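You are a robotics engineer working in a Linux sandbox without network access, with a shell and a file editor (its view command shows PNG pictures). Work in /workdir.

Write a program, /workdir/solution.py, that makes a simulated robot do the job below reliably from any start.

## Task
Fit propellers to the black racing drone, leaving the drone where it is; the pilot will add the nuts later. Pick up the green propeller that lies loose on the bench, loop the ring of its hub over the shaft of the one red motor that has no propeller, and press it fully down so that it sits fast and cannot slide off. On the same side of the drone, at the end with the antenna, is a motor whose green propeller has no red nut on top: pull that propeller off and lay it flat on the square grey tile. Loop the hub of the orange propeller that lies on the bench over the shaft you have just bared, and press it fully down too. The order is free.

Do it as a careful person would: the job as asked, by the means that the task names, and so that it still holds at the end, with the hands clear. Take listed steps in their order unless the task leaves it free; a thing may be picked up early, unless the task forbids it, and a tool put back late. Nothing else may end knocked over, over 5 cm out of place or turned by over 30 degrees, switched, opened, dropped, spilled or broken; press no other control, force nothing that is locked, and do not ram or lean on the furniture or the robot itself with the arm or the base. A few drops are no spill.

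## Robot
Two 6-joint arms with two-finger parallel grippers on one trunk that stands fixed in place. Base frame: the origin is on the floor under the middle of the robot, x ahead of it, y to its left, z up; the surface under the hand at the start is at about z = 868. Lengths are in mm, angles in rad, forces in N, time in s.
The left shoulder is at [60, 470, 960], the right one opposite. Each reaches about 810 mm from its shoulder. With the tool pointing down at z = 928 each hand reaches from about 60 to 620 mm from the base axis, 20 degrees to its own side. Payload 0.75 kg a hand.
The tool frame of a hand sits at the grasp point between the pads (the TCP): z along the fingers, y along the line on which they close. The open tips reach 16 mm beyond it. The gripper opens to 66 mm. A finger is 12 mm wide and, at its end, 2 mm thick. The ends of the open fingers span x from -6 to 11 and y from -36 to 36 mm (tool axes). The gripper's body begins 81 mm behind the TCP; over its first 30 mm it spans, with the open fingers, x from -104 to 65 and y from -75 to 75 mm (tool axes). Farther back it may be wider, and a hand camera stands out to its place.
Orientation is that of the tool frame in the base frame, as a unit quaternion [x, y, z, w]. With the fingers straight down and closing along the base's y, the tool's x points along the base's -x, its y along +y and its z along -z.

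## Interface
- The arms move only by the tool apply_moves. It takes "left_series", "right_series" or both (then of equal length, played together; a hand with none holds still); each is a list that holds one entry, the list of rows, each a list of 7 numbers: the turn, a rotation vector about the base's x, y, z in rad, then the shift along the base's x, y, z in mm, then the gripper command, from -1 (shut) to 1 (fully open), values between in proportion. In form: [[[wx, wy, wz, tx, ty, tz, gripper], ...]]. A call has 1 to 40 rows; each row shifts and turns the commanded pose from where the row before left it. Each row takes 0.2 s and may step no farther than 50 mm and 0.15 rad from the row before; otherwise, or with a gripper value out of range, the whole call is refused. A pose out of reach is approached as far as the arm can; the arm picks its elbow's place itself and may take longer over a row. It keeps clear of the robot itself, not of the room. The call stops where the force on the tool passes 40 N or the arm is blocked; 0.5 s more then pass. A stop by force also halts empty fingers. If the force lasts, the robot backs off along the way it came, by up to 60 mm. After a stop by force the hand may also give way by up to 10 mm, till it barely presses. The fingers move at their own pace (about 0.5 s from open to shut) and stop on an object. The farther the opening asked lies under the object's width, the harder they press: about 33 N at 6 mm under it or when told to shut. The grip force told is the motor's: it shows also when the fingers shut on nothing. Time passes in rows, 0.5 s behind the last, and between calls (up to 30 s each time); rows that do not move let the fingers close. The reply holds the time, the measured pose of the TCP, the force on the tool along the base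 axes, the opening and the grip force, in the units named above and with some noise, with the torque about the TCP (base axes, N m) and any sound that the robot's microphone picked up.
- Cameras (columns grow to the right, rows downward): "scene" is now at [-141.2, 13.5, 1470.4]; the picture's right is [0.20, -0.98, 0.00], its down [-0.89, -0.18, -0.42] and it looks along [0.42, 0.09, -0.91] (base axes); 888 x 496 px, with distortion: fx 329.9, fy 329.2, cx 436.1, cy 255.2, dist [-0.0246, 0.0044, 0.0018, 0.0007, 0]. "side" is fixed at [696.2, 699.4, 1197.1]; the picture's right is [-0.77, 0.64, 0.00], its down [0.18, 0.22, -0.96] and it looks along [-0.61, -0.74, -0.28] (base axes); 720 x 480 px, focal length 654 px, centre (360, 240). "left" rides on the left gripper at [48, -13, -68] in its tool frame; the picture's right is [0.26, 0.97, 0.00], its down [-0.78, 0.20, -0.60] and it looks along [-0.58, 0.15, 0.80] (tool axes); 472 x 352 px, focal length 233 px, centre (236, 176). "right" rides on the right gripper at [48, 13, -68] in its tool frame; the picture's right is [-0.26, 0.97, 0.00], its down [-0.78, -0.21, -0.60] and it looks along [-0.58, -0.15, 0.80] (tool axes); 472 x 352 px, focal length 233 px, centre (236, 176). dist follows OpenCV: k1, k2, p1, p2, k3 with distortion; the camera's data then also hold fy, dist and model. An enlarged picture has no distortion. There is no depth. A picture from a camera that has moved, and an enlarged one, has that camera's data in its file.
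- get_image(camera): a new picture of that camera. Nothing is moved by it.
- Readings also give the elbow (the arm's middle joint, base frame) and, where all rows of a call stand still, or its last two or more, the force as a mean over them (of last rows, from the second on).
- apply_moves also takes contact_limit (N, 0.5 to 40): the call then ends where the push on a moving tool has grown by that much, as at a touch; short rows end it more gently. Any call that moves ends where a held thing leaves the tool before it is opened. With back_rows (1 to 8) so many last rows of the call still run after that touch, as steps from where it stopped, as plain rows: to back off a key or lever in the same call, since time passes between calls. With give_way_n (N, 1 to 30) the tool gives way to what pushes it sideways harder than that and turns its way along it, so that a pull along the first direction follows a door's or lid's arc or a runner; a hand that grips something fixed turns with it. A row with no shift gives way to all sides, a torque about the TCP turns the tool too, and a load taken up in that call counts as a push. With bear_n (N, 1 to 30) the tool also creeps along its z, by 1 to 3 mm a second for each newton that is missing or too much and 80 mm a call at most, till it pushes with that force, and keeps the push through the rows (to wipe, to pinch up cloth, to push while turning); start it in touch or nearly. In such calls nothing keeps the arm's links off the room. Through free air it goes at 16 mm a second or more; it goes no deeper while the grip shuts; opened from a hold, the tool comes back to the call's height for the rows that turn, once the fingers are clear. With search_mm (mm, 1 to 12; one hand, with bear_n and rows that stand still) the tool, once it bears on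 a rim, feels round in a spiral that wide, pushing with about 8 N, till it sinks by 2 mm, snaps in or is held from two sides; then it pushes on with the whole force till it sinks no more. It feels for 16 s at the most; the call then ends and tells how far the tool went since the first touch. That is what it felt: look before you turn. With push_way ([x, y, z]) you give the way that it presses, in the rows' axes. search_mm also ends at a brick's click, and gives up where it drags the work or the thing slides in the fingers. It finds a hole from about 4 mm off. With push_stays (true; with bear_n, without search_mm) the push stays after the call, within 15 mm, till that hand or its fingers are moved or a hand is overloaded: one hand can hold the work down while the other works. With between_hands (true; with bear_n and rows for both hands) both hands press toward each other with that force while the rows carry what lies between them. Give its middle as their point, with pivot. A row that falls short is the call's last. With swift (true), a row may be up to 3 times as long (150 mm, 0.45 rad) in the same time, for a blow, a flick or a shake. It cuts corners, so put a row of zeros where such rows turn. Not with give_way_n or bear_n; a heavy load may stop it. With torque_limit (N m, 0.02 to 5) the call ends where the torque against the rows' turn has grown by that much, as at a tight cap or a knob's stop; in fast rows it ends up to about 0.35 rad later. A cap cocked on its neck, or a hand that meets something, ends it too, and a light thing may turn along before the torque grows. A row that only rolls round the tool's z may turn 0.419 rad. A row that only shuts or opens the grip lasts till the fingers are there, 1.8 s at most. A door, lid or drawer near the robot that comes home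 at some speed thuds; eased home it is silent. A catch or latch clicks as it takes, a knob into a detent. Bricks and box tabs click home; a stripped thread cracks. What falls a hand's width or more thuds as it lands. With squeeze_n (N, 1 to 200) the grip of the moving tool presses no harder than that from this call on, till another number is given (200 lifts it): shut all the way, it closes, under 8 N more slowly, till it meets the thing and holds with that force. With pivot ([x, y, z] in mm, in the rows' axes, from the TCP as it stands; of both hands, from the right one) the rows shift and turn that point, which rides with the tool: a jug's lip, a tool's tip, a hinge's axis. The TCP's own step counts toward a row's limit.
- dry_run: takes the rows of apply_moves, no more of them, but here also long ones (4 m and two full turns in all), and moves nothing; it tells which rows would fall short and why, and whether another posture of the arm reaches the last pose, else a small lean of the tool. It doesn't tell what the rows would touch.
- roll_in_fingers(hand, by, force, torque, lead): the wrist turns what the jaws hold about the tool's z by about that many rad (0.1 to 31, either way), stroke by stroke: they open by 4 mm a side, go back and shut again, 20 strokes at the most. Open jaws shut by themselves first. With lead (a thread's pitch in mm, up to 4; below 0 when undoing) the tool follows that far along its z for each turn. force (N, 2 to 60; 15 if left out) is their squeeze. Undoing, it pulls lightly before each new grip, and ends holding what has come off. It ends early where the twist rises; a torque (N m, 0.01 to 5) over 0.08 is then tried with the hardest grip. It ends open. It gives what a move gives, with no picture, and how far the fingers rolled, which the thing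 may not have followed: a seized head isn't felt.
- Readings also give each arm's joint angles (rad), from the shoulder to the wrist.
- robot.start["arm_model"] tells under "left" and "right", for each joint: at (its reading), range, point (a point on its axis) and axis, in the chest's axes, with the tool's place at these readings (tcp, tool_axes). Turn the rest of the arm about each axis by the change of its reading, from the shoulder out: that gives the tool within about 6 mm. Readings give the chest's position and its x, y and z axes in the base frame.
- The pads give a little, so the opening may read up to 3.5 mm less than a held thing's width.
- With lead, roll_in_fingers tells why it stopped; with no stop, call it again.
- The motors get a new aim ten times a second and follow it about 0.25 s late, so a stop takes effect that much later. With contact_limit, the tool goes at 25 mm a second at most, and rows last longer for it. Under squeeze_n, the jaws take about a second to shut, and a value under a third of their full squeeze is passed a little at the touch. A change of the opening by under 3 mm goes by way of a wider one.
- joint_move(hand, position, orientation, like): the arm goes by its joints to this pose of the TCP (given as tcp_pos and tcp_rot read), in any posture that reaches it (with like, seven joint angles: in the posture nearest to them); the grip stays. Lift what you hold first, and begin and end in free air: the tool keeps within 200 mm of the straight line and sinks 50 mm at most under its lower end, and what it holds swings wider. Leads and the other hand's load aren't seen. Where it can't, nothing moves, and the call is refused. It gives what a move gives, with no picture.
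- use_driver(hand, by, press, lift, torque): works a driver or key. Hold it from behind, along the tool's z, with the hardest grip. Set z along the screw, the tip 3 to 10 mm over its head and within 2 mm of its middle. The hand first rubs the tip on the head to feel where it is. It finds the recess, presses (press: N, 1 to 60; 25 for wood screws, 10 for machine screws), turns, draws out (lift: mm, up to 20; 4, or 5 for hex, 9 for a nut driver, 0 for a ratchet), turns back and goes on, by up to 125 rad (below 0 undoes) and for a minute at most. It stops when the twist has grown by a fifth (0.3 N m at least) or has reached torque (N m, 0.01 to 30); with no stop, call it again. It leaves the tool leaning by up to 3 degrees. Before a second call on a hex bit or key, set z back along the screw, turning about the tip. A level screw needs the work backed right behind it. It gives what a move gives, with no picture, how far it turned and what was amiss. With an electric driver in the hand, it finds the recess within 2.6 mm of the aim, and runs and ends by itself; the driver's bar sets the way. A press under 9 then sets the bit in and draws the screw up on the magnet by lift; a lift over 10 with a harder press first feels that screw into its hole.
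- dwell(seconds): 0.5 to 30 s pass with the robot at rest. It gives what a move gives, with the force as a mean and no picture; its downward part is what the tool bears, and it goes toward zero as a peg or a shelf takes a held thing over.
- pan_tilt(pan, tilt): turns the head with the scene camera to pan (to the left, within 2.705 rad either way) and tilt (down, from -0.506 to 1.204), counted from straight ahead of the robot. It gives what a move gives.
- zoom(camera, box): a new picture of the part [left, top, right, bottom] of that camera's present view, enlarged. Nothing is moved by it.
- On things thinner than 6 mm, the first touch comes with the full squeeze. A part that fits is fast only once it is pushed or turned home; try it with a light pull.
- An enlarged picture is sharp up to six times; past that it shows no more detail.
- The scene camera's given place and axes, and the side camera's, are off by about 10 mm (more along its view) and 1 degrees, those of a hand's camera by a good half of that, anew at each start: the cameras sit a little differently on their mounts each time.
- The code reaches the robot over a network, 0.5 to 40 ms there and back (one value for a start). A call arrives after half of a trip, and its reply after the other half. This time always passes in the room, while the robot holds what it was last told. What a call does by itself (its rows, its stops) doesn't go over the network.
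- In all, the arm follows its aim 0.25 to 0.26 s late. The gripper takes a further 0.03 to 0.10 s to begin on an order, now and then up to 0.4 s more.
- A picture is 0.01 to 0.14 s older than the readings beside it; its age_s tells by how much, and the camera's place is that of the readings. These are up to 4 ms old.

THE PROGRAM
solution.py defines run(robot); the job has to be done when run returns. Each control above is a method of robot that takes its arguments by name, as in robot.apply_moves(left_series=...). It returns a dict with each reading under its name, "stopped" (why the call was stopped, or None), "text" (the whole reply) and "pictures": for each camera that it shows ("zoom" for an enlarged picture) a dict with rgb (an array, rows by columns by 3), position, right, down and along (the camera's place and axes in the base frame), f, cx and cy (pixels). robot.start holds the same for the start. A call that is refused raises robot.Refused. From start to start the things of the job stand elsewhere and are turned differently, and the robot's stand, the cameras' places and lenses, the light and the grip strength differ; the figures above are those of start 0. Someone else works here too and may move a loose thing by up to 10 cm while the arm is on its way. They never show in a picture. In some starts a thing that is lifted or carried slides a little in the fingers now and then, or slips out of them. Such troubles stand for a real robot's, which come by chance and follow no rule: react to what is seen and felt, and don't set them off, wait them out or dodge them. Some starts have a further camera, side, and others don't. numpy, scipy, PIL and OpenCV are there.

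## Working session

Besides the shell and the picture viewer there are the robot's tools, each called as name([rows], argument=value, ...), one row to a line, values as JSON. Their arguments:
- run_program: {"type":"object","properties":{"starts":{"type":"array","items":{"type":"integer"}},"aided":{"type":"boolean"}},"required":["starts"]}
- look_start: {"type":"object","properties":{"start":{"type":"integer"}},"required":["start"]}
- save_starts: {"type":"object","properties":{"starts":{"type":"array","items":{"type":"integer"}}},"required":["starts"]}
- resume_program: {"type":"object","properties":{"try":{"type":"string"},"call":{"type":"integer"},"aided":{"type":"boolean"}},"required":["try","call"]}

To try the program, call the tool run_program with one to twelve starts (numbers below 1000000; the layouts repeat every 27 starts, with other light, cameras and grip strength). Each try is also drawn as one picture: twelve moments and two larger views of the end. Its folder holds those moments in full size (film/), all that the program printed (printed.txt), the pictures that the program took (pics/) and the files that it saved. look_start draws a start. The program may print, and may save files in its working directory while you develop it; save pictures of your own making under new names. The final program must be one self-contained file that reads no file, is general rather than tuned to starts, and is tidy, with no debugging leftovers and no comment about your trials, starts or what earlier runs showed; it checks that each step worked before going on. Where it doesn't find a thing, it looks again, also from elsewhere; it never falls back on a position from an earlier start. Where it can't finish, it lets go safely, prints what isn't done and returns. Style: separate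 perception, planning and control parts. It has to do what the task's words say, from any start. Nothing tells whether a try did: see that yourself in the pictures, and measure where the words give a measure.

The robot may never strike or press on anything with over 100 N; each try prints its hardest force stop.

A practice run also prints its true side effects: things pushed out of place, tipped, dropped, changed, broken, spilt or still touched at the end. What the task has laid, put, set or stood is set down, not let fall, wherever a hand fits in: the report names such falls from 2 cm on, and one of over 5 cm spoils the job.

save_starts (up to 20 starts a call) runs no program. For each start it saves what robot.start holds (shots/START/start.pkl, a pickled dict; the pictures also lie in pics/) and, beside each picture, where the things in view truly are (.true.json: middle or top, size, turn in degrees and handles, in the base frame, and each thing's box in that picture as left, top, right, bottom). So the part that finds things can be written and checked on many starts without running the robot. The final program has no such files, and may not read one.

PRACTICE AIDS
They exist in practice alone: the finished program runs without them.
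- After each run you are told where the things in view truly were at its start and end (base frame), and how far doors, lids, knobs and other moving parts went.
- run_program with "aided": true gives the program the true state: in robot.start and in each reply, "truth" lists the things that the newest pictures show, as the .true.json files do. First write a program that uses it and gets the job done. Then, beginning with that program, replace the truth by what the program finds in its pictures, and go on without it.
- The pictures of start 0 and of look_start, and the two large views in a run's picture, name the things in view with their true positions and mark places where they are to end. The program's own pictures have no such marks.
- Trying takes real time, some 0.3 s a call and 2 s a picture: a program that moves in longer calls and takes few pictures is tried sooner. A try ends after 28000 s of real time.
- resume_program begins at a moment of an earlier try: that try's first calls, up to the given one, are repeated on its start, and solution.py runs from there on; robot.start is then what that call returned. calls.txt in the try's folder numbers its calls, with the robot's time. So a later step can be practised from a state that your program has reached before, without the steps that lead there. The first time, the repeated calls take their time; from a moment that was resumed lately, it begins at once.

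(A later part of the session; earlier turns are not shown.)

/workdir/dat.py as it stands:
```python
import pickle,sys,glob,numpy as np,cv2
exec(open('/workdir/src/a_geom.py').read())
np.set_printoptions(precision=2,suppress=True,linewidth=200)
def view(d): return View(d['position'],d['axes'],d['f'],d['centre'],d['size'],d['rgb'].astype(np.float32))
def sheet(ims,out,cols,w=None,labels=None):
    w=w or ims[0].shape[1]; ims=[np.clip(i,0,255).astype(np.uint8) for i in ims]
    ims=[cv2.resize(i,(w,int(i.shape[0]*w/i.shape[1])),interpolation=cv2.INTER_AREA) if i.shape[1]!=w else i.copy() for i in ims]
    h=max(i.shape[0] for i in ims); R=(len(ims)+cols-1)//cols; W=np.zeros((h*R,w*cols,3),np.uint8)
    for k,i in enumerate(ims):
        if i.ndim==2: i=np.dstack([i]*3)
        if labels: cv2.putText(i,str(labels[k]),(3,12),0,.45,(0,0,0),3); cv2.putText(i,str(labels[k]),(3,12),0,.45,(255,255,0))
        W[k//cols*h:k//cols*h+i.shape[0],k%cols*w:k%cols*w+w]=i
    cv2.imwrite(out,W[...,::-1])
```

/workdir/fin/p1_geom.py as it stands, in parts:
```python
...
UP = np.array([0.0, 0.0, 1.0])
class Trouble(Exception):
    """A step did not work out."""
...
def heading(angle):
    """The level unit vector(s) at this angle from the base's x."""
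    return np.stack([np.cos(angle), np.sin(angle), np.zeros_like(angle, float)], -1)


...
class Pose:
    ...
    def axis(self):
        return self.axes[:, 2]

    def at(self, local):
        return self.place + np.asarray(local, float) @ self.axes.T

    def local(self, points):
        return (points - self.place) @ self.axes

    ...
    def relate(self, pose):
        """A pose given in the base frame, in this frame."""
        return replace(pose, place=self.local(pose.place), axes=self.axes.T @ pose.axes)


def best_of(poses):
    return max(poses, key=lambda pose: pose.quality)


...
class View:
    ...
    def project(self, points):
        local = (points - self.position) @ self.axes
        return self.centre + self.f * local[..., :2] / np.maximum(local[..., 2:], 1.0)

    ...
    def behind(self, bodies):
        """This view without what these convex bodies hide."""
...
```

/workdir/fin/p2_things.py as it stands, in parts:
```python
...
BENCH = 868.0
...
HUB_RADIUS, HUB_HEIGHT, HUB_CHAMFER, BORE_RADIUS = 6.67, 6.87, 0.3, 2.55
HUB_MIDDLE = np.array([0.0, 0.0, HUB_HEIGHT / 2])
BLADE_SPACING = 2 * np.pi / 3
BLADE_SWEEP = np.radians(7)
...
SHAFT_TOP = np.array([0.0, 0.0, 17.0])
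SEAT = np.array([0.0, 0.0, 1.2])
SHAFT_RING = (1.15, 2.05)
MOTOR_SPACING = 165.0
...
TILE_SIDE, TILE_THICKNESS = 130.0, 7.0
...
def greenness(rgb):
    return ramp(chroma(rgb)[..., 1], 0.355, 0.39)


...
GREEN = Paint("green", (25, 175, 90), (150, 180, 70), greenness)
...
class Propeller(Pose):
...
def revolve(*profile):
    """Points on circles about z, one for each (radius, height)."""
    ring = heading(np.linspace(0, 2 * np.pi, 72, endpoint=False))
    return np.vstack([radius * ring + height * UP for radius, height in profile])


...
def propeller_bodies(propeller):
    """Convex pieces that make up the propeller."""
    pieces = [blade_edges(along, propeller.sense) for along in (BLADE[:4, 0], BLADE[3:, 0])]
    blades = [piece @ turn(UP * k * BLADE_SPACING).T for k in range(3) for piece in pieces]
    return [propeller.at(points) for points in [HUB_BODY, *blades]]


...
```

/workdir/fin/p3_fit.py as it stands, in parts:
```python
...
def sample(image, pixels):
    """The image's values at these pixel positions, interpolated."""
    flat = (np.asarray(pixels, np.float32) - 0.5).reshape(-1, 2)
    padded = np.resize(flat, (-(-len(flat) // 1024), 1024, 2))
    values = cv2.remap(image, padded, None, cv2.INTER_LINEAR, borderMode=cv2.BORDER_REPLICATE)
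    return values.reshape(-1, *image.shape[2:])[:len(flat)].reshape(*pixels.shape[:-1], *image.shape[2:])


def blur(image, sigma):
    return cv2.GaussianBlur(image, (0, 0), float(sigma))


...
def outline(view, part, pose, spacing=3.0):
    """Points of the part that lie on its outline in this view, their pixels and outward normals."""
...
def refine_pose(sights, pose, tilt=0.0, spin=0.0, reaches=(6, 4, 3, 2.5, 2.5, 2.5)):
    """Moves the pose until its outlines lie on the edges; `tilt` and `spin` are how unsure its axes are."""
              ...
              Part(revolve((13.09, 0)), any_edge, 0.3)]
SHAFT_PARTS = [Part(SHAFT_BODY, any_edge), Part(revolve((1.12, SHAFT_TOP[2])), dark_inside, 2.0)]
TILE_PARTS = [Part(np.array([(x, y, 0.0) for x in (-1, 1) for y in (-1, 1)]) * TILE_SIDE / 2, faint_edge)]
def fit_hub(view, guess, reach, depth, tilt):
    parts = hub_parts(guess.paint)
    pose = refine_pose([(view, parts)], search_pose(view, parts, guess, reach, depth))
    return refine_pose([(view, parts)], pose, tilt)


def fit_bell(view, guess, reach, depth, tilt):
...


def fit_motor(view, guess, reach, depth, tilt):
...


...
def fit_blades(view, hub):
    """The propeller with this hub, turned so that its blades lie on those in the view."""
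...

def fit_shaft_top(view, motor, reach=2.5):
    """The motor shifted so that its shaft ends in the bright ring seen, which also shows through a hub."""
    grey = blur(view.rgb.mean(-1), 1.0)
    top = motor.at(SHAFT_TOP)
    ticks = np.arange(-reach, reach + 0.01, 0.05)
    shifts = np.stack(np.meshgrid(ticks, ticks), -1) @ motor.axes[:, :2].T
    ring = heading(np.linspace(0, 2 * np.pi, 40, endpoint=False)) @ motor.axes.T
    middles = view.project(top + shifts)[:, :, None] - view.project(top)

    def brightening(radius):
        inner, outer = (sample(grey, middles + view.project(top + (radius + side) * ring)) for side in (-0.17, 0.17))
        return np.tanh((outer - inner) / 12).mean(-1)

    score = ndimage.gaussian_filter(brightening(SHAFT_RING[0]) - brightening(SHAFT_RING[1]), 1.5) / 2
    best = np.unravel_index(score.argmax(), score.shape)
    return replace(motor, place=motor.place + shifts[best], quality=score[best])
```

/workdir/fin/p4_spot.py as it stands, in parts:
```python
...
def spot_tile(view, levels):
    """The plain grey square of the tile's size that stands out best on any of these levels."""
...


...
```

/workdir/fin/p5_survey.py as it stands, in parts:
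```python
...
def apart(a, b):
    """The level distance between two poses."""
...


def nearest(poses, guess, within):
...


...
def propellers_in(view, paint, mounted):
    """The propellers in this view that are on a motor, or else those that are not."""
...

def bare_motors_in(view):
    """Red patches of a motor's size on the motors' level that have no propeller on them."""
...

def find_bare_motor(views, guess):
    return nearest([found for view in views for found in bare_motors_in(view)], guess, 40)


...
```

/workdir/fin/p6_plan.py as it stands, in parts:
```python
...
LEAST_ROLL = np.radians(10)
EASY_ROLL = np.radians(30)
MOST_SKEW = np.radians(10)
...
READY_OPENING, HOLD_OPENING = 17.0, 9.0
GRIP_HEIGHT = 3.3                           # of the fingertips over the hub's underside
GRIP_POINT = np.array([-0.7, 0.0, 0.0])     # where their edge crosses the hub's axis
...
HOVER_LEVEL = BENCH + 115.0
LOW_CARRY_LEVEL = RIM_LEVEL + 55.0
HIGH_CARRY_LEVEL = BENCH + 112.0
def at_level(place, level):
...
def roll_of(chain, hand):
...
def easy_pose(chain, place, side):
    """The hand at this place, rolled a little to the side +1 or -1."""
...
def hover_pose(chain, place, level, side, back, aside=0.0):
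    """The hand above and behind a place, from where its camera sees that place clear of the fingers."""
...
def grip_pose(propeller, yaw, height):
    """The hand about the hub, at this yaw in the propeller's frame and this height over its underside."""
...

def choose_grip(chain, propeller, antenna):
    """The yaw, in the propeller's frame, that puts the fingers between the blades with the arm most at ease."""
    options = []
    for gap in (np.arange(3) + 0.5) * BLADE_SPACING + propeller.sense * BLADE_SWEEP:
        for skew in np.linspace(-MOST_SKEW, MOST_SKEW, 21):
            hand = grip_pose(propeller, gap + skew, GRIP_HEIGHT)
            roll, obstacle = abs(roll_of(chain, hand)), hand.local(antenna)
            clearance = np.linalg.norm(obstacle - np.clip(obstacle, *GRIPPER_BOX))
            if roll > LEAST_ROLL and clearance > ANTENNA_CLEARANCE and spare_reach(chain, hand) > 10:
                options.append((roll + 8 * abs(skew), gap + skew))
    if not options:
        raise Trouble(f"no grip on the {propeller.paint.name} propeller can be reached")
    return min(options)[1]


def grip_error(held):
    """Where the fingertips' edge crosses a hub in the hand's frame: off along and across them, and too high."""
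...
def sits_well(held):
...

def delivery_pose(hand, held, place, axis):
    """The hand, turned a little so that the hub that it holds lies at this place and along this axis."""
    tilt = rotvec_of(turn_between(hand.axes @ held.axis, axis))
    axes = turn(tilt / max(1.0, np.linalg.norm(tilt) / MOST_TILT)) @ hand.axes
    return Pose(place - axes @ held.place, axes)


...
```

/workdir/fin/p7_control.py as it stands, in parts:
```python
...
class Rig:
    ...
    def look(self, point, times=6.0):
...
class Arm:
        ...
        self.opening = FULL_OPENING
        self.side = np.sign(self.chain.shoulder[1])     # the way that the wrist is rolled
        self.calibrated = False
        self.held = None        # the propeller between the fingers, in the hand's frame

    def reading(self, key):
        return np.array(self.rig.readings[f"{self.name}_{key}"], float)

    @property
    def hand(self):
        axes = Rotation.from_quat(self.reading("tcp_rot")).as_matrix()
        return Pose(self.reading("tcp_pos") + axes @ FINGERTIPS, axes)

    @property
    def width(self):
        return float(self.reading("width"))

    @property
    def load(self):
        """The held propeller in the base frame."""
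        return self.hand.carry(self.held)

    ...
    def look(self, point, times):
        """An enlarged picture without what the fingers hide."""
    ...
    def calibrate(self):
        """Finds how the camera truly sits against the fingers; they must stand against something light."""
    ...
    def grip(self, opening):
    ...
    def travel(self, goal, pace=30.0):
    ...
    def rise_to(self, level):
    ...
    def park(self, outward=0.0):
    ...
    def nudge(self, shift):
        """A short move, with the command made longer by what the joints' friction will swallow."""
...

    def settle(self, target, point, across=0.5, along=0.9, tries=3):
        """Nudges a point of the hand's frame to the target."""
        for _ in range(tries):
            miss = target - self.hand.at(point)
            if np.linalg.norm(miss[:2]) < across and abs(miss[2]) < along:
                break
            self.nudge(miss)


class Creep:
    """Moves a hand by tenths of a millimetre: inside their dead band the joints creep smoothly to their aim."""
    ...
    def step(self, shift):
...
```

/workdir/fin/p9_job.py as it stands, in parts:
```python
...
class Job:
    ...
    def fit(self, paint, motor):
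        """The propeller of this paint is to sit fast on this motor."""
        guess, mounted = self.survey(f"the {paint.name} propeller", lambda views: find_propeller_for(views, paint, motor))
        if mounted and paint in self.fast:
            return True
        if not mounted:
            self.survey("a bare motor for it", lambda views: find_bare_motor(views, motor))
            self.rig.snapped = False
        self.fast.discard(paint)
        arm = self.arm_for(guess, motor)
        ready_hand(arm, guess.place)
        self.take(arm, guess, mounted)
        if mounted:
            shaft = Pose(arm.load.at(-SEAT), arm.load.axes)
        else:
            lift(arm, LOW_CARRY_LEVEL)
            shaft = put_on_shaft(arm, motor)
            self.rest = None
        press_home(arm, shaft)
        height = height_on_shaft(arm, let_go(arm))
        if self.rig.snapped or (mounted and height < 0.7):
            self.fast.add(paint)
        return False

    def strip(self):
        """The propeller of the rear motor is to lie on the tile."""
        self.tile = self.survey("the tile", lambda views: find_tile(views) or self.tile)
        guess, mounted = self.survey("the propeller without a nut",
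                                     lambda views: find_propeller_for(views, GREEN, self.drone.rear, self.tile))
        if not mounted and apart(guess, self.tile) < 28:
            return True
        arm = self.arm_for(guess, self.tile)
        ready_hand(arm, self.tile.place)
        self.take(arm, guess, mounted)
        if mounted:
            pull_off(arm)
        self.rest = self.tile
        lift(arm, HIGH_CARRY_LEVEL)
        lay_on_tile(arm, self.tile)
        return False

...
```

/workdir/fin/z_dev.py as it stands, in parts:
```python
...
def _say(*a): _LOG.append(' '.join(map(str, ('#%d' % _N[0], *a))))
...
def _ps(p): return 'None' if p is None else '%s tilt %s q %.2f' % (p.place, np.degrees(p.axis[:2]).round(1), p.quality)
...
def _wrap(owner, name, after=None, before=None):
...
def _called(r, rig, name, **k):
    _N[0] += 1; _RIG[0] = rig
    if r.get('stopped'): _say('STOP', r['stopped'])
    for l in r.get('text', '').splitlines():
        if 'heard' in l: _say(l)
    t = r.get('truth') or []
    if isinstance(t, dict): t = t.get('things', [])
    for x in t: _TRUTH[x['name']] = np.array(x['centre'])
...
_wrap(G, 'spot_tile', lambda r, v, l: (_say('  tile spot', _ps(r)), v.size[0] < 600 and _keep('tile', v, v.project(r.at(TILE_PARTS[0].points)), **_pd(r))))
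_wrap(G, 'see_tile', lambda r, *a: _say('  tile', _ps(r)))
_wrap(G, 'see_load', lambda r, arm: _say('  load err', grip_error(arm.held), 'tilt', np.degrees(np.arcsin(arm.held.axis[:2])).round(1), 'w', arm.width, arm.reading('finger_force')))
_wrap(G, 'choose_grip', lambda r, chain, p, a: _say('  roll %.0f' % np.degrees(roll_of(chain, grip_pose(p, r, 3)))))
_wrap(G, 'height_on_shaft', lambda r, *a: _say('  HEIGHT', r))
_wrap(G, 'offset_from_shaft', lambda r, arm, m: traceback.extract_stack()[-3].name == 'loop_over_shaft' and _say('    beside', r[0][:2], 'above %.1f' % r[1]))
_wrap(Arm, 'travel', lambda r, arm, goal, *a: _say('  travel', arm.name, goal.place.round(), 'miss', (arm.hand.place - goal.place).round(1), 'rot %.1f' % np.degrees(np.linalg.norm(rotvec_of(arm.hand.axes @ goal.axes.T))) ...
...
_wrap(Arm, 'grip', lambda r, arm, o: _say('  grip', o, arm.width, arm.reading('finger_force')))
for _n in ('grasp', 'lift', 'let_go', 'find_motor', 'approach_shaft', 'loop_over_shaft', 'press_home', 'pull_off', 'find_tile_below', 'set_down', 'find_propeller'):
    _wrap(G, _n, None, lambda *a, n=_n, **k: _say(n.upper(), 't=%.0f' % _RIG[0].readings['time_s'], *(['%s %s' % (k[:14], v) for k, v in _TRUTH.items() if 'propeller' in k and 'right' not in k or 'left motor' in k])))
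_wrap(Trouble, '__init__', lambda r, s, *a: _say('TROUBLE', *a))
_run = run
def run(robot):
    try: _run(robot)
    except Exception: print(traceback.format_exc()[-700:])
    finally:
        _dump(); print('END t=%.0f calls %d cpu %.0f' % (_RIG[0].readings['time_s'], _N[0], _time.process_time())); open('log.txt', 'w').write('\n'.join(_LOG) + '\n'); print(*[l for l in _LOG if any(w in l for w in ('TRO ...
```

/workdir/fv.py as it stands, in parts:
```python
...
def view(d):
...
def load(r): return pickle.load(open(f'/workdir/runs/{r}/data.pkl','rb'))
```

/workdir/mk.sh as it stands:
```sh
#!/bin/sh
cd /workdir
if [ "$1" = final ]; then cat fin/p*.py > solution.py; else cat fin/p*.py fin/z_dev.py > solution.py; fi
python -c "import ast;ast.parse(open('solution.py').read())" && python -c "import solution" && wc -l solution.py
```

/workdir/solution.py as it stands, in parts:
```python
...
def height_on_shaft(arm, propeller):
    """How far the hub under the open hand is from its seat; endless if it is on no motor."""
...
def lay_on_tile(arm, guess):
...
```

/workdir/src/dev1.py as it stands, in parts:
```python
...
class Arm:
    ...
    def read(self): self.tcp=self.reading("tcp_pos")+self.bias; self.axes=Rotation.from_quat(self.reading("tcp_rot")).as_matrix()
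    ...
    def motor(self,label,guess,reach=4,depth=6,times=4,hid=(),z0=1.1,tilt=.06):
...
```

View /workdir/v/a.jpg

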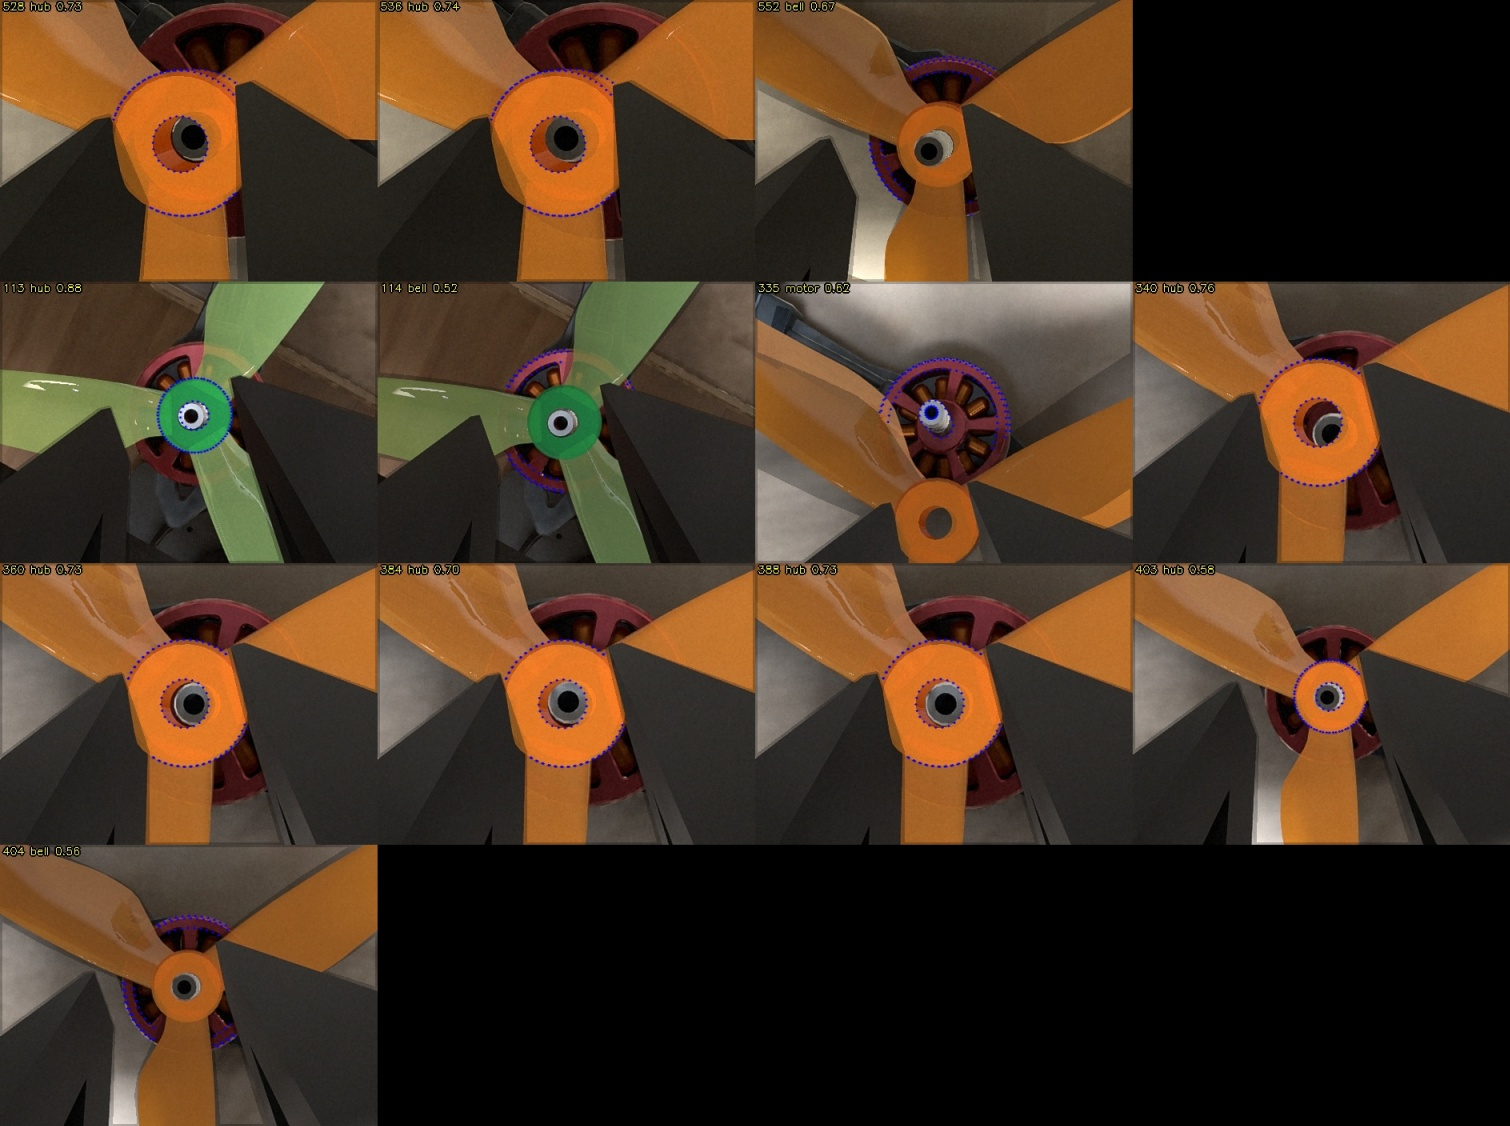

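```bash
cd /workdir; python - <<'EOF'
def sub(f,a,b,n=1):
    s=open(f).read(); assert s.count(a)>=1,(f,a); open(f,'w').write(s.replace(a,b))
s=open('fin/p3_fit.py').read(); a=s.index('def fit_shaft_top')
s=s[:a]+'''def fit_shaft_top(view, motor, reach=2.5):
    """The motor shifted so that its shaft ends in the black dot seen, which also shows through a hub's bore."""
    grey = blur(view.rgb.mean(-1), 1.0)
    top = motor.at(SHAFT_TOP)
    ticks = np.arange(-reach, reach + 0.01, 0.05)
    shifts = np.stack(np.meshgrid(ticks, ticks), -1) @ motor.axes[:, :2].T
    ring = heading(np.linspace(0, 2 * np.pi, 40, endpoint=False)) @ motor.axes.T
    middles = view.project(top + shifts)[:, :, None] - view.project(top)
    inner, outer = (sample(grey, middles + view.project(top + (SHAFT_DOT + side) * ring)) for side in (-0.17, 0.17))
    score = ndimage.gaussian_filter(np.tanh(2.5 * (outer - inner) / (outer + inner + 20)).mean(-1), 1.5)
    best = np.unravel_index(score.argmax(), score.shape)
    return replace(motor, place=motor.place + shifts[best], quality=score[best])
'''
open('fin/p3_fit.py','w').write(s)
sub('fin/p2_things.py','SHAFT_RING = (1.15, 2.05)','SHAFT_DOT = 1.12')
sub('fin/p3_fit.py','revolve((1.12, SHAFT_TOP[2]))','revolve((SHAFT_DOT, SHAFT_TOP[2]))')
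EOF
cat > t9.py <<'EOF'
from fv import *
import re
for run,lo,hi in (('024_start0',62,100),('024_start0',487,540),('024_start1',63,100),('024_start1',339,390)):
    D=load(run); m=[d for k,d in D.items() if 'motor' in k and int(k.split()[1])<=lo][-1]; m=Pose(m['place'],m['pax']); out=[]
    for k,d in D.items():
        if 'hub' in k and lo<int(k.split()[1])<=hi:
            v=view(d); r=fit_shaft_top(v,m,2.0); out.append('%.1f/%.2f'%(np.linalg.norm(r.place-m.place),r.quality)); m=r
    print(run,*out)
D=load('024_start0'); keys=list(D); ims=[]
for i,k in enumerate(keys):
    if 'tile' in k and i<260:
        v=view(D[k]); h=D[keys[i-1]]; hub=Propeller(h['place'],h['pax'],0,GREEN,1)
        full=replace(v,clear=np.pad(np.ones(np.array(v.rgb.shape[:2])-6,np.uint8),3))
        hand=Pose(hub.at([0,0,4]),np.eye(3))
        # finger mask: what is dark and masked before
        dark=(v.clear==0)&(greenness(v.rgb)<.3)&(v.rgb.mean(-1)<45); clear=full.clear*(cv2.dilate(dark.astype(np.uint8),np.ones((7,7)))==0); clear[200:]=v.clear[200:]
        v=replace(v,clear=clear.astype(np.uint8)); b=fit_blades(v,hub); v=v.behind(propeller_bodies(b))
        s=spot_tile(v,875+np.array([-9.,0,9])); t=refine_pose([(v,TILE_PARTS)],s,.1,.05,(8,6,4,3,3))
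        print(k,'blade q %.2f'%b.quality,s.place,'%.2f'%s.quality,t.place,'%.2f'%t.quality,np.degrees(t.axis[:2]))
        im=(np.clip(v.rgb*1.3,0,255)*(.5+.5*v.clear[...,None])).astype(np.uint8)
        for p in outline(v,TILE_PARTS[0],t,8)[1]: cv2.circle(im,tuple(p.astype(int)),1,(255,0,0),1)
        ims.append(im)
sheet(ims[:8],'v/a.jpg',4)
EOF
python t9.py
```

```text
024_start0 0.1/0.93 0.3/0.55 0.2/0.60 0.2/0.80 0.2/0.85 0.3/0.93 0.3/0.93 0.3/0.95 0.1/0.95 0.1/0.95
024_start0 0.2/0.88 0.2/0.65 0.0/0.45 0.3/0.42 0.2/0.50 0.2/0.55 0.2/0.63 0.1/0.57 0.1/0.81 0.0/0.88 0.1/0.89 0.1/0.87 0.1/0.89 0.1/0.88
024_start1 0.5/0.54 0.3/0.59 0.3/0.77 0.1/0.91 0.0/0.92 0.2/0.92 0.1/0.92 0.2/0.92 0.2/0.92 0.3/0.92
024_start1 0.9/0.68 0.5/0.90 0.1/0.89 0.3/0.89 0.2/0.91 0.1/0.90 0.1/0.89 0.1/0.90 0.2/0.90 0.0/0.91 0.3/0.92 0.0/0.92 0.1/0.92
68 164 tile blade q 0.70 [301.61 374.91 884.  ] 0.24 [299.26 376.1  880.26] 0.50 [ 0.47 -0.31]
70 167 tile blade q 0.72 [305.46 367.72 884.  ] 0.44 [304.74 367.63 885.21] 0.77 [-1.8 -0.2]
72 170 tile blade q 0.68 [310.63 366.06 866.  ] 0.42 [301.19 372.59 876.13] 0.58 [-1.78 -1.28]
74 173 tile blade q 0.71 [423.72 315.16 884.  ] 0.23 [415.46 316.31 890.91] 0.30 [ 0.38 -2.41]
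93 224 tile blade q 0.75 [410.89 290.95 884.  ] 0.28 [407.67 290.96 889.03] 0.27 [-1.7  -1.14]
95 227 tile blade q 0.74 [305.62 368.6  884.  ] 0.45 [304.64 367.41 884.53] 0.82 [-1.71 -0.37]
97 230 tile blade q 0.72 [303.27 373.35 875.  ] 0.41 [303.48 373.09 875.15] 0.63 [-0.43 -0.45]
99 233 tile blade q 0.74 [498.49 329.24 866.  ] 0.22 [502.7  326.58 865.33] 0.24 [0.19 0.13]
124 299 tile blade q 0.74 [307.28 377.39 866.  ] 0.27 [302.63 377.74 871.22] 0.74 [-0.58  2.88]
126 302 tile blade q 0.75 [306.27 369.05 884.  ] 0.46 [305.14 367.57 884.17] 0.74 [-1.57 -0.7 ]
128 305 tile blade q 0.72 [313.   366.25 866.  ] 0.41 [303.28 372.18 875.85] 0.62 [-1.02 -1.25]
130 308 tile blade q 0.73 [439.41 337.45 884.  ] 0.22 [427.77 336.98 887.24] 0.25 [1.46 0.07]
149 356 tile blade q 0.76 [410.55 295.47 884.  ] 0.28 [412.79 294.51 882.97] 0.21 [-0.95  1.11]
151 359 tile blade q 0.75 [305.94 368.92 884.  ] 0.44 [305.14 367.1  884.25] 0.79 [-2.39 -1.26]
153 362 tile blade q 0.73 [312.74 360.75 866.  ] 0.41 [313.8  359.23 863.12] 0.24 [0.25 1.95]
155 365 tile blade q 0.75 [495.3  328.07 866.  ] 0.23 [495.52 328.04 866.09] 0.22 [0.04 0.14]
174 415 tile blade q 0.74 [307.08 379.78 866.  ] 0.27 [303.17 379.2  870.42] 0.74 [-0.3   3.46]
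176 418 tile blade q 0.74 [311.46 368.94 875.  ] 0.44 [305.03 371.48 879.68] 0.82 [-2.21  2.37]
178 421 tile blade q 0.72 [300.37 377.48 884.  ] 0.43 [302.75 372.83 875.31] 0.61 [-1.31 -0.29]
180 424 tile blade q 0.74 [491.06 334.37 875.  ] 0.24 [486.77 336.57 877.22] 0.20 [0.53 0.89]
248 608 tile blade q 0.74 [301.74 375.57 884.  ] 0.27 [299.58 375.28 878.86] 0.48 [ 0.04 -0.97]
250 611 tile blade q 0.74 [306.48 369.3  884.  ] 0.46 [304.57 367.26 885.17] 0.81 [-2.04 -0.85]
252 614 tile blade q 0.73 [312.16 367.33 866.  ] 0.38 [303.55 372.36 876.25] 0.67 [-0.39 -0.73]
254 617 tile blade q 0.72 [496.27 328.46 866.  ] 0.23 [494.8  328.32 866.05] 0.22 [ 0.15 -0.73]
```

View /workdir/v/a.jpg

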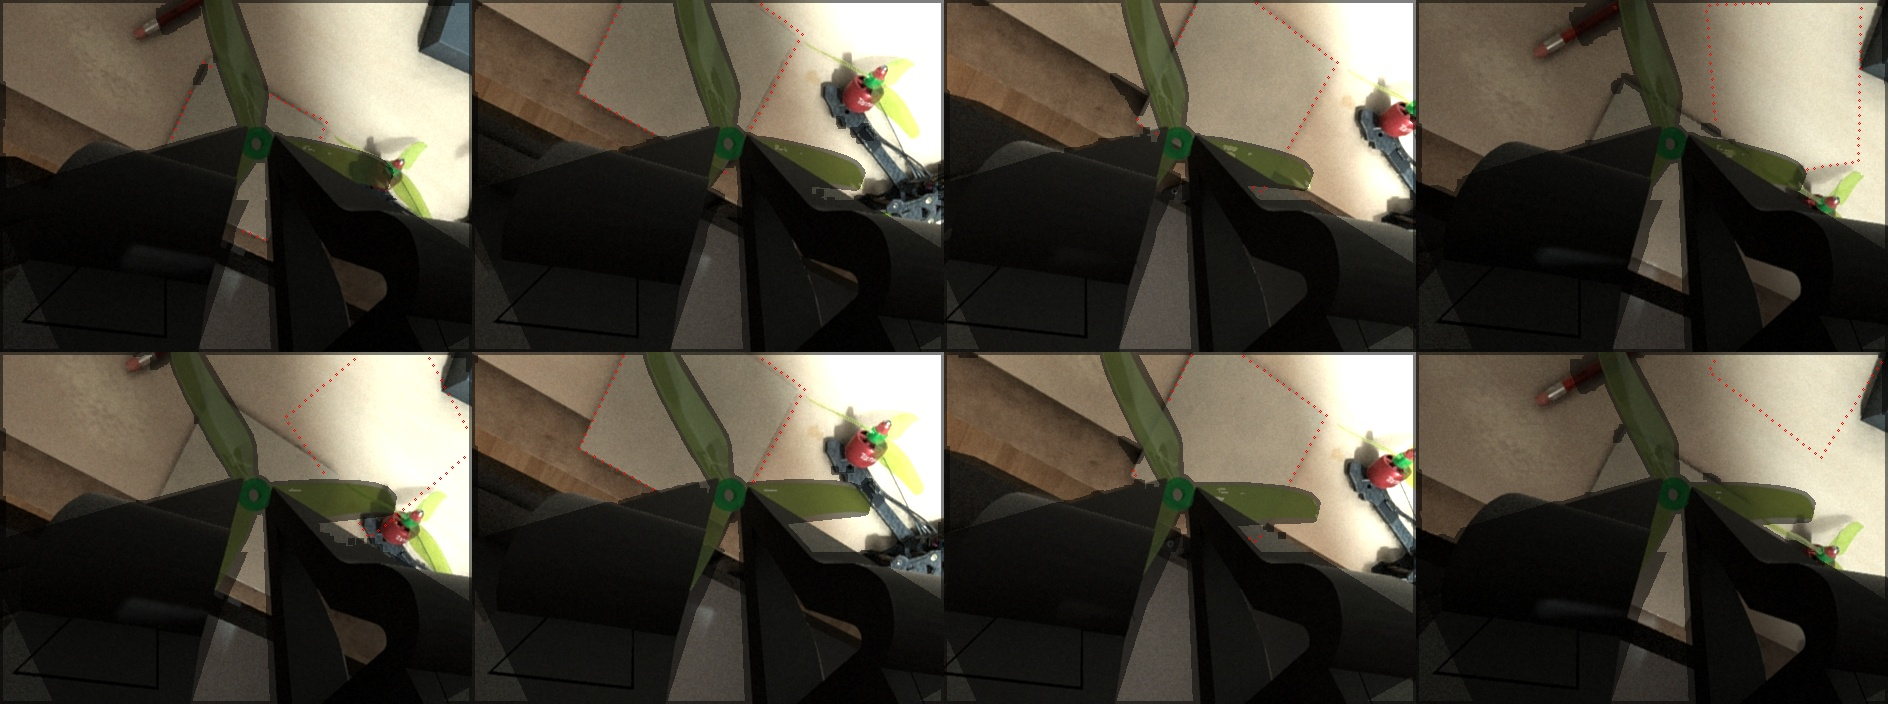

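```bash
cd /workdir; cat > fin/p8_skills.py <<'EOF'


# ======================================================================
# Skills: looking and moving with one hand
# ======================================================================

# How far behind and beside a thing the hand hovers to look for it.
CALIBRATION_LOOKOUTS = ((-20, 0), (20, 40), (-50, -40), (20, -40))
PROPELLER_LOOKOUTS = ((45, 0), (120, 30), (-20, -30), (45, 70), (45, -70))
MOTOR_LOOKOUTS = ((45, 0), (60, 30), (60, -30), (20, 0))
TILE_LOOKOUTS = ((70, 15), (75, 50), (110, 0), (65, -45), (20, 30))


def ready_hand(arm, place):
    """Brings the hand over a light, clear place and calibrates its camera there, once."""
    for back, aside in CALIBRATION_LOOKOUTS:
        if not arm.calibrated:
            arm.travel(hover_pose(arm.chain, place, HOVER_LEVEL, arm.side, back, aside))
            arm.calibrate()
    if not arm.calibrated:
        raise Trouble(f"the {arm.name} camera does not make out the fingers")


def see_hub(arm, guess, reach=4.0, depth=6.0, times=5.0):
    hub = fit_hub(arm.look(guess.at(HUB_MIDDLE), times), guess, reach, depth, 0.08)
    if hub.quality < 0.45:
        raise Trouble(f"the {guess.paint.name} hub is not where it was")
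    return hub


def see_blades(view, hub):
    propeller = fit_blades(view, hub)
    return propeller if propeller.quality > 0.3 else hub


def see_load(arm):
    """Measures anew how the hub sits between the fingers; gives the view."""
    view = arm.look(arm.load.at(HUB_MIDDLE), 5.0)
    hub = fit_hub(view, arm.load, 3, 3, 0.1)
    if hub.quality < 0.62:
        hub = best_of([hub, fit_hub(view, fit_hub(view, arm.load, 7, 8, 0.3), 2, 2, 0.3)])
    if hub.quality < 0.4 or not arm.squeezes:
        raise Trouble(f"the {hub.paint.name} propeller has left the fingers")
    arm.held = arm.hand.relate(hub)
    return view


def look_past_load(arm):
    """The hand camera's whole view without what the held propeller hides."""
    see_load(arm)
    view = arm.look(arm.load.place, 1.05)
    arm.held = arm.hand.relate(see_blades(view, arm.load))
    return view.behind(propeller_bodies(arm.load))


def find_propeller(arm, guess, mounted):
    """Looks down for the propeller near the guess and measures it."""
    for back, aside in PROPELLER_LOOKOUTS:
        arm.travel(hover_pose(arm.chain, guess.place, HOVER_LEVEL, arm.side, back, aside))
        spotted = nearest(propellers_in(arm.look(guess.place, 1.05), guess.paint, mounted), guess,
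                          60 if mounted else 150)
        if spotted is None:
            continue
        hub = fit_hub(arm.look(spotted.at(HUB_MIDDLE), 5.0), spotted, 7, 25, 0.08)
        propeller = fit_blades(arm.look(hub.place, 1.9), hub)
        if hub.quality > 0.45 and propeller.quality > 0.3:
            return propeller
    raise Trouble(f"the {arm.name} camera does not find the {guess.paint.name} propeller")


def come_over(arm, propeller, antenna):
    """Brings the open fingers just above the hub, turned to fit between the blades; gives it as last seen."""
    yaw = choose_grip(arm.chain, propeller, antenna)
    side = np.sign(roll_of(arm.chain, grip_pose(propeller, yaw, GRIP_HEIGHT)))
    if side != arm.side:
        arm.park()
        arm.side = side
        arm.park()
        arm.travel(grip_pose(propeller, yaw, 100))
    arm.travel(grip_pose(propeller, yaw, 45), 15.0)
    propeller = see_hub(arm, propeller, 14, 12, 3.5)
    propeller = see_blades(arm.look(propeller.place, 1.5), propeller)
    arm.travel(grip_pose(propeller, choose_grip(arm.chain, propeller, antenna, arm.side), 26), 8.0)
    for height, across, along in ((18, 1.5, 2.5), (9.5, 1.5, 1.2)):
        propeller = see_hub(arm, propeller, 6)
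        arm.settle(propeller.at(height * UP), GRIP_POINT, across, along, 2)
    return propeller


def sink_round_hub(arm, propeller):
    """Creeps down until the fingertips are deep enough or rest on the blades; gives the propeller as last seen."""
    creep, levels = Creep(arm), []
    for cycle in range(60):
        if cycle % 5 == 0:
            propeller = see_hub(arm, propeller, 3)
        offset = propeller.local(arm.hand.at(GRIP_POINT))
        miss = np.linalg.norm(offset[:2])
        sinking = miss < 1.2 or offset[2] > HUB_HEIGHT + 1
        if sinking:
            levels.append(arm.hand.place[2])
        resting = len(levels) > 8 and levels[-8] - levels[-1] < 0.4
        if resting or offset[2] < GRIP_HEIGHT + 0.5 and (miss < 0.9 or cycle > 12):
            break
        creep.step(propeller.axes @ np.r_[-0.6 * offset[:2], -0.45 * sinking])
    propeller = see_hub(arm, propeller, 3)
    if grip_error(arm.hand.relate(propeller))[2] > 1.0:
        arm.nudge(propeller.at(GRIP_HEIGHT * UP) - arm.hand.at(GRIP_POINT))
        propeller = see_hub(arm, propeller, 3)
    return propeller


def grasp(arm, propeller, antenna):
    """Takes the propeller by its hub."""
    for leeway in (1.4, 1.8, 2.4):
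        propeller = sink_round_hub(arm, come_over(arm, propeller, antenna))
        along, across, high = grip_error(arm.hand.relate(propeller))
        if abs(along) < 2.0 and abs(across) < 2.4 and high < leeway:
            arm.grip(HOLD_OPENING)
            arm.held = arm.hand.relate(propeller)
            see_load(arm)
            if sits_well(arm.held) and grip_error(arm.held)[2] < leeway + 0.2:
                return
            propeller = let_go(arm)
        else:
            arm.nudge(20 * propeller.axis)
    raise Trouble(f"the fingers do not get down round the {propeller.paint.name} hub")


def lift(arm, level):
    """Lifts the held propeller off what it lies on."""
    arm.nudge(10 * UP)
    see_load(arm)
    arm.rise_to(level)


def let_go(arm):
    """Opens the fingers and draws them up clear of the hub and the shaft; gives where the propeller was left."""
    propeller = arm.load
    arm.grip(READY_OPENING + 1.0)
    arm.held = None
    for height in (9, 24):
        arm.nudge(propeller.at(height * UP) - arm.hand.at(GRIP_POINT))
    return propeller


def see_motor_from(arm, guess, height, back, reach):
    """Holds the hub this high over the motor and this far behind it, and measures the motor."""
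    hand = easy_pose(arm.chain, guess.place, arm.side)
    place = guess.at(height * UP) - back * hand.axes @ front_gap(arm.held)
    arm.travel(delivery_pose(hand, arm.held, place, guess.axis), 10.0 if reach > 10 else 5.0)
    see_load(arm)
    view = arm.look(guess.at(HUB_MIDDLE), 3.0 if reach > 10 else 3.5).behind(propeller_bodies(arm.load))
    motor = fit_motor(view, guess, reach, reach, 0.06)
    dot = fit_shaft_top(view, motor, 1.5)
    return replace(dot, quality=motor.quality) if dot.quality > 0.6 else motor


def find_motor(arm, guess):
    """Carries the propeller to the bare motor near the guess and measures that motor."""
    for back, aside in MOTOR_LOOKOUTS:
        arm.travel(hover_pose(arm.chain, guess.place, LOW_CARRY_LEVEL + 5, arm.side, back, aside))
        spotted = nearest(bare_motors_in(look_past_load(arm)), guess, 60)
        if spotted:
            motor = see_motor_from(arm, spotted, 46, 26, 15)
            if motor.quality > 0.45:
                return motor
    raise Trouble(f"the {arm.name} camera does not find the bare motor")


def offset_from_shaft(arm, motor):
    """How far the held hub is beside the shaft's end, as a vector, and how far above it."""
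    offset = arm.load.place - motor.at(SHAFT_TOP)
    above = offset @ motor.axis
    return offset - above * motor.axis, above


def approach_shaft(arm, motor):
    """Lines the held hub up a little above the shaft; gives the motor as last seen."""
    for height, back in ((38, 22), (28, 18)):
        motor = see_motor_from(arm, motor, height, back, 6)
    if motor.quality < 0.4:
        raise Trouble("the bare motor is not made out")
    arm.settle(motor.at(SHAFT_TOP + 9 * UP), arm.held.place, 1.2, 2.0, 3)
    arm.settle(motor.at(SHAFT_TOP + 4.5 * UP), arm.held.place, 1.2, 1.2, 2)
    return motor


def loop_over_shaft(arm, motor):
    """Creeps down until the shaft is well inside the bore; gives the motor as last seen, or None."""
    creep = Creep(arm)
    for cycle in range(90):
        if cycle % 3 == 0:
            motor = best_of([replace(motor, quality=0.4), fit_shaft_top(see_load(arm), motor, 2.0)])
        beside, above = offset_from_shaft(arm, motor)
        miss = np.linalg.norm(beside)
        if not sits_well(arm.held) or (above < -1.5 and miss > 1.5):
            break
        if above < -3.0 and cycle % 3 == 0 and miss < 0.8:
            return motor
        sinking = miss < 0.25 or above > 2.5 + miss or above < -1.0
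        creep.step(-0.7 * beside - 0.45 * sinking * motor.axis)
    return None


def put_on_shaft(arm, guess):
    """Carries the held propeller to the motor near the guess and loops it over the shaft; gives that motor."""
    motor = find_motor(arm, guess)
    for _ in range(3):
        if not sits_well(arm.held):
            break
        looped = loop_over_shaft(arm, approach_shaft(arm, motor))
        if looped:
            return looped
        arm.nudge(14 * UP)
        see_load(arm)
    raise Trouble(f"the {arm.held.paint.name} hub does not go over the shaft")


def slide_along(arm, motor, step):
    """Moves the held hub along the shaft."""
    beside, _ = offset_from_shaft(arm, motor)
    arm.nudge(step * motor.axis - beside)


def press_home(arm, motor):
    """Presses the hub down the shaft until it snaps on, and a little more."""
    for _ in range(14):
        snapped = arm.rig.snapped
        to_go = motor.local(arm.load.place)[2] - SEAT[2]
        slide_along(arm, motor, -1.5 if snapped else -2.5)
        if snapped or to_go < -4.0:
            break


def pull_off(arm):
    """Draws the held propeller straight up off its shaft."""
    motor = Pose(arm.load.at(-SEAT), arm.load.axes)
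    arm.rig.snapped = True
    for _ in range(12):
        if offset_from_shaft(arm, motor)[1] > 5:
            break
        slide_along(arm, motor, 3.5)
    if arm.rig.snapped:
        view = see_load(arm).behind(propeller_bodies(arm.load))
        bell = fit_bell(view, replace(motor, place=motor.at(10 * UP)), 6, 14, 0.05)
        if bell.quality > 0.4 and offset_from_shaft(arm, bell)[1] < -3:
            arm.settle(motor.at(SEAT), arm.held.place, 1.0, 1.0, 4)
            let_go(arm)
            raise Trouble("the propeller does not come off its shaft")


def find_tile_below(arm, guess):
    """Carries the propeller to the tile near the guess and measures that tile."""
    for back, aside in TILE_LOOKOUTS:
        arm.travel(hover_pose(arm.chain, guess.place, HIGH_CARRY_LEVEL + 15, arm.side, back, aside))
        tile = fit_tile(look_past_load(arm))
        if tile and apart(tile, guess) < 150:
            return tile
    raise Trouble(f"the {arm.name} camera does not find the tile")


def set_down(arm, place):
    """Lowers the held propeller from straight above until its hub rests on this place, and lets go."""
    hand = easy_pose(arm.chain, place, arm.side)
    arm.travel(delivery_pose(hand, arm.held, at_level(place, max(arm.load.place[2], place[2] + 45)), UP), 15.0)
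    arm.travel(delivery_pose(hand, arm.held, place + 30 * UP, UP), 10.0)
    see_load(arm)
    arm.settle(place + 14 * UP, arm.held.place, 2.0, 2.0, 2)
    levels, pushes = [arm.hand.place[2]], []
    for _ in range(16):
        arm.nudge(-2.5 * UP)
        levels.append(arm.hand.place[2])
        pushes.append(arm.reading("wrist_force")[2])
        bears = levels[-2] - levels[-1] < 0.8 and pushes[-1] > np.median(pushes) + 4
        if bears or len(levels) > 3 and levels[-4] - levels[-1] < 1.2:
            let_go(arm)
            return
    raise Trouble("the propeller touches nothing where it should lie")


def put_back(arm, spot):
    """Lays the held propeller down at a spot that is known to be free."""
    see_load(arm)
    arm.nudge(14 * UP)
    level = HIGH_CARRY_LEVEL if apart(arm.load, spot) > 40 else spot.place[2] + 50
    arm.rise_to(level)
    arm.travel(easy_pose(arm.chain, at_level(spot.place, level), arm.side))
    set_down(arm, spot.place)


def release(arm):
    """Opens a hand that is still shut and draws it up."""
    if arm.opening < READY_OPENING:
        arm.held = None
        arm.grip(READY_OPENING + 1.0)
        arm.nudge(15 * UP)
EOF
python - <<'EOF'
def sub(f,a,b,n=1):
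    s=open(f).read(); assert s.count(a)>=1,(f,a); open(f,'w').write(s.replace(a,b))
sub('fin/p5_survey.py','''def find_bare_motor(''','''def fit_tile(view):
    """The tile as measured in a hand's view, or None."""
    spotted = spot_tile(view, BENCH + TILE_THICKNESS + np.array([-9.0, 0.0, 9.0]))
    tile = refine_pose([(view, TILE_PARTS)], spotted, 0.1, 0.05, (8, 6, 4, 3, 3))
    return tile if spotted.quality > 0.32 and tile.quality > 0.55 else None


def find_bare_motor(''')
sub('fin/p6_plan.py','EASY_ROLL = np.radians(30)','EASY_ROLL = np.radians(22)')
sub('fin/p6_plan.py','def choose_grip(chain, propeller, antenna):','def choose_grip(chain, propeller, antenna, side=0):')
sub('fin/p6_plan.py','''            roll, obstacle = abs(roll_of(chain, hand)), hand.local(antenna)
''','''            roll, obstacle = roll_of(chain, hand), hand.local(antenna)
            roll = roll * side if side else abs(roll)
''')
sub('fin/p6_plan.py','''def delivery_pose(''','''def front_gap(held):
    """In the hand's frame, the way out from the hub between the two blades on the camera's side."""
    gaps = heading((np.arange(3) + 0.5) * BLADE_SPACING - held.sense * BLADE_SWEEP) @ held.axes.T
    return gaps[np.argmax(gaps[:, 0])]


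def delivery_pose(''')
sub('fin/p7_control.py','''    @property
    def load(self):''','''    @property
    def squeezes(self):
        return self.reading("finger_force") > 3.0

    @property
    def load(self):''')
sub('fin/p7_control.py','def settle(self, target, point, across=0.5, along=0.9, tries=3):\n        """Nudges a point of the hand\'s frame to the target."""','def settle(self, target, point, across, along, tries):\n        """Nudges a point of the hand\'s frame to the target, to within `across` level and `along` upright."""')
sub('fin/p9_job.py','''        height = height_on_shaft(arm, let_go(arm))
        if self.rig.snapped or (mounted and height < 0.7):
''','''        let_go(arm)
        if self.rig.snapped:
''')
sub('fin/p9_job.py','        lay_on_tile(arm, self.tile)\n','        set_down(arm, find_tile_below(arm, self.tile).place)\n')
sub('fin/p9_job.py','apart(guess, self.tile) < 28','apart(guess, self.tile) < 22')
sub('fin/z_dev.py',"_wrap(G, 'see_tile', lambda r, *a: _say('  tile', _ps(r)))","_wrap(G, 'fit_tile', lambda r, *a: _say('  tile', _ps(r)))")
sub('fin/z_dev.py',"_wrap(G, 'height_on_shaft', lambda r, *a: _say('  HEIGHT', r))\n","_wrap(G, 'sink_round_hub', lambda r, arm, p: _say('  SUNK', grip_error(arm.hand.relate(r))))\n_wrap(Creep, 'step', lambda r, c, s: traceback.extract_stack()[-3].name == 'sink_round_hub' and _say('    creep', s.round(1), 'z %.1f' % c.arm.hand.place[2]))\n")
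sub('fin/z_dev.py',"lambda r, chain, p, a: _say('  roll","lambda r, chain, p, *a: _say('  roll")
sub('fin/z_dev.py',"('grasp', 'lift',","('grasp', 'sink_round_hub', 'lift',")
sub('fin/z_dev.py',"('TROUBLE', 'heard', 'HEIGHT', 'STOP'))], sep='\\n')","('TROUBLE', 'heard', 'STOP'))][:14], sep='; ')")
sub('fin/z_dev.py',"if r.get('stopped'): _say('STOP', r['stopped'])","if r.get('stopped'): _say('STOP', r['stopped'][:70])")
sub('fin/z_dev.py',"_say('TROUBLE', *a))","_say('TROUBLE', str(a[0])[:60]))")
EOF
./mk.sh
```

```text
1522 solution.py
```

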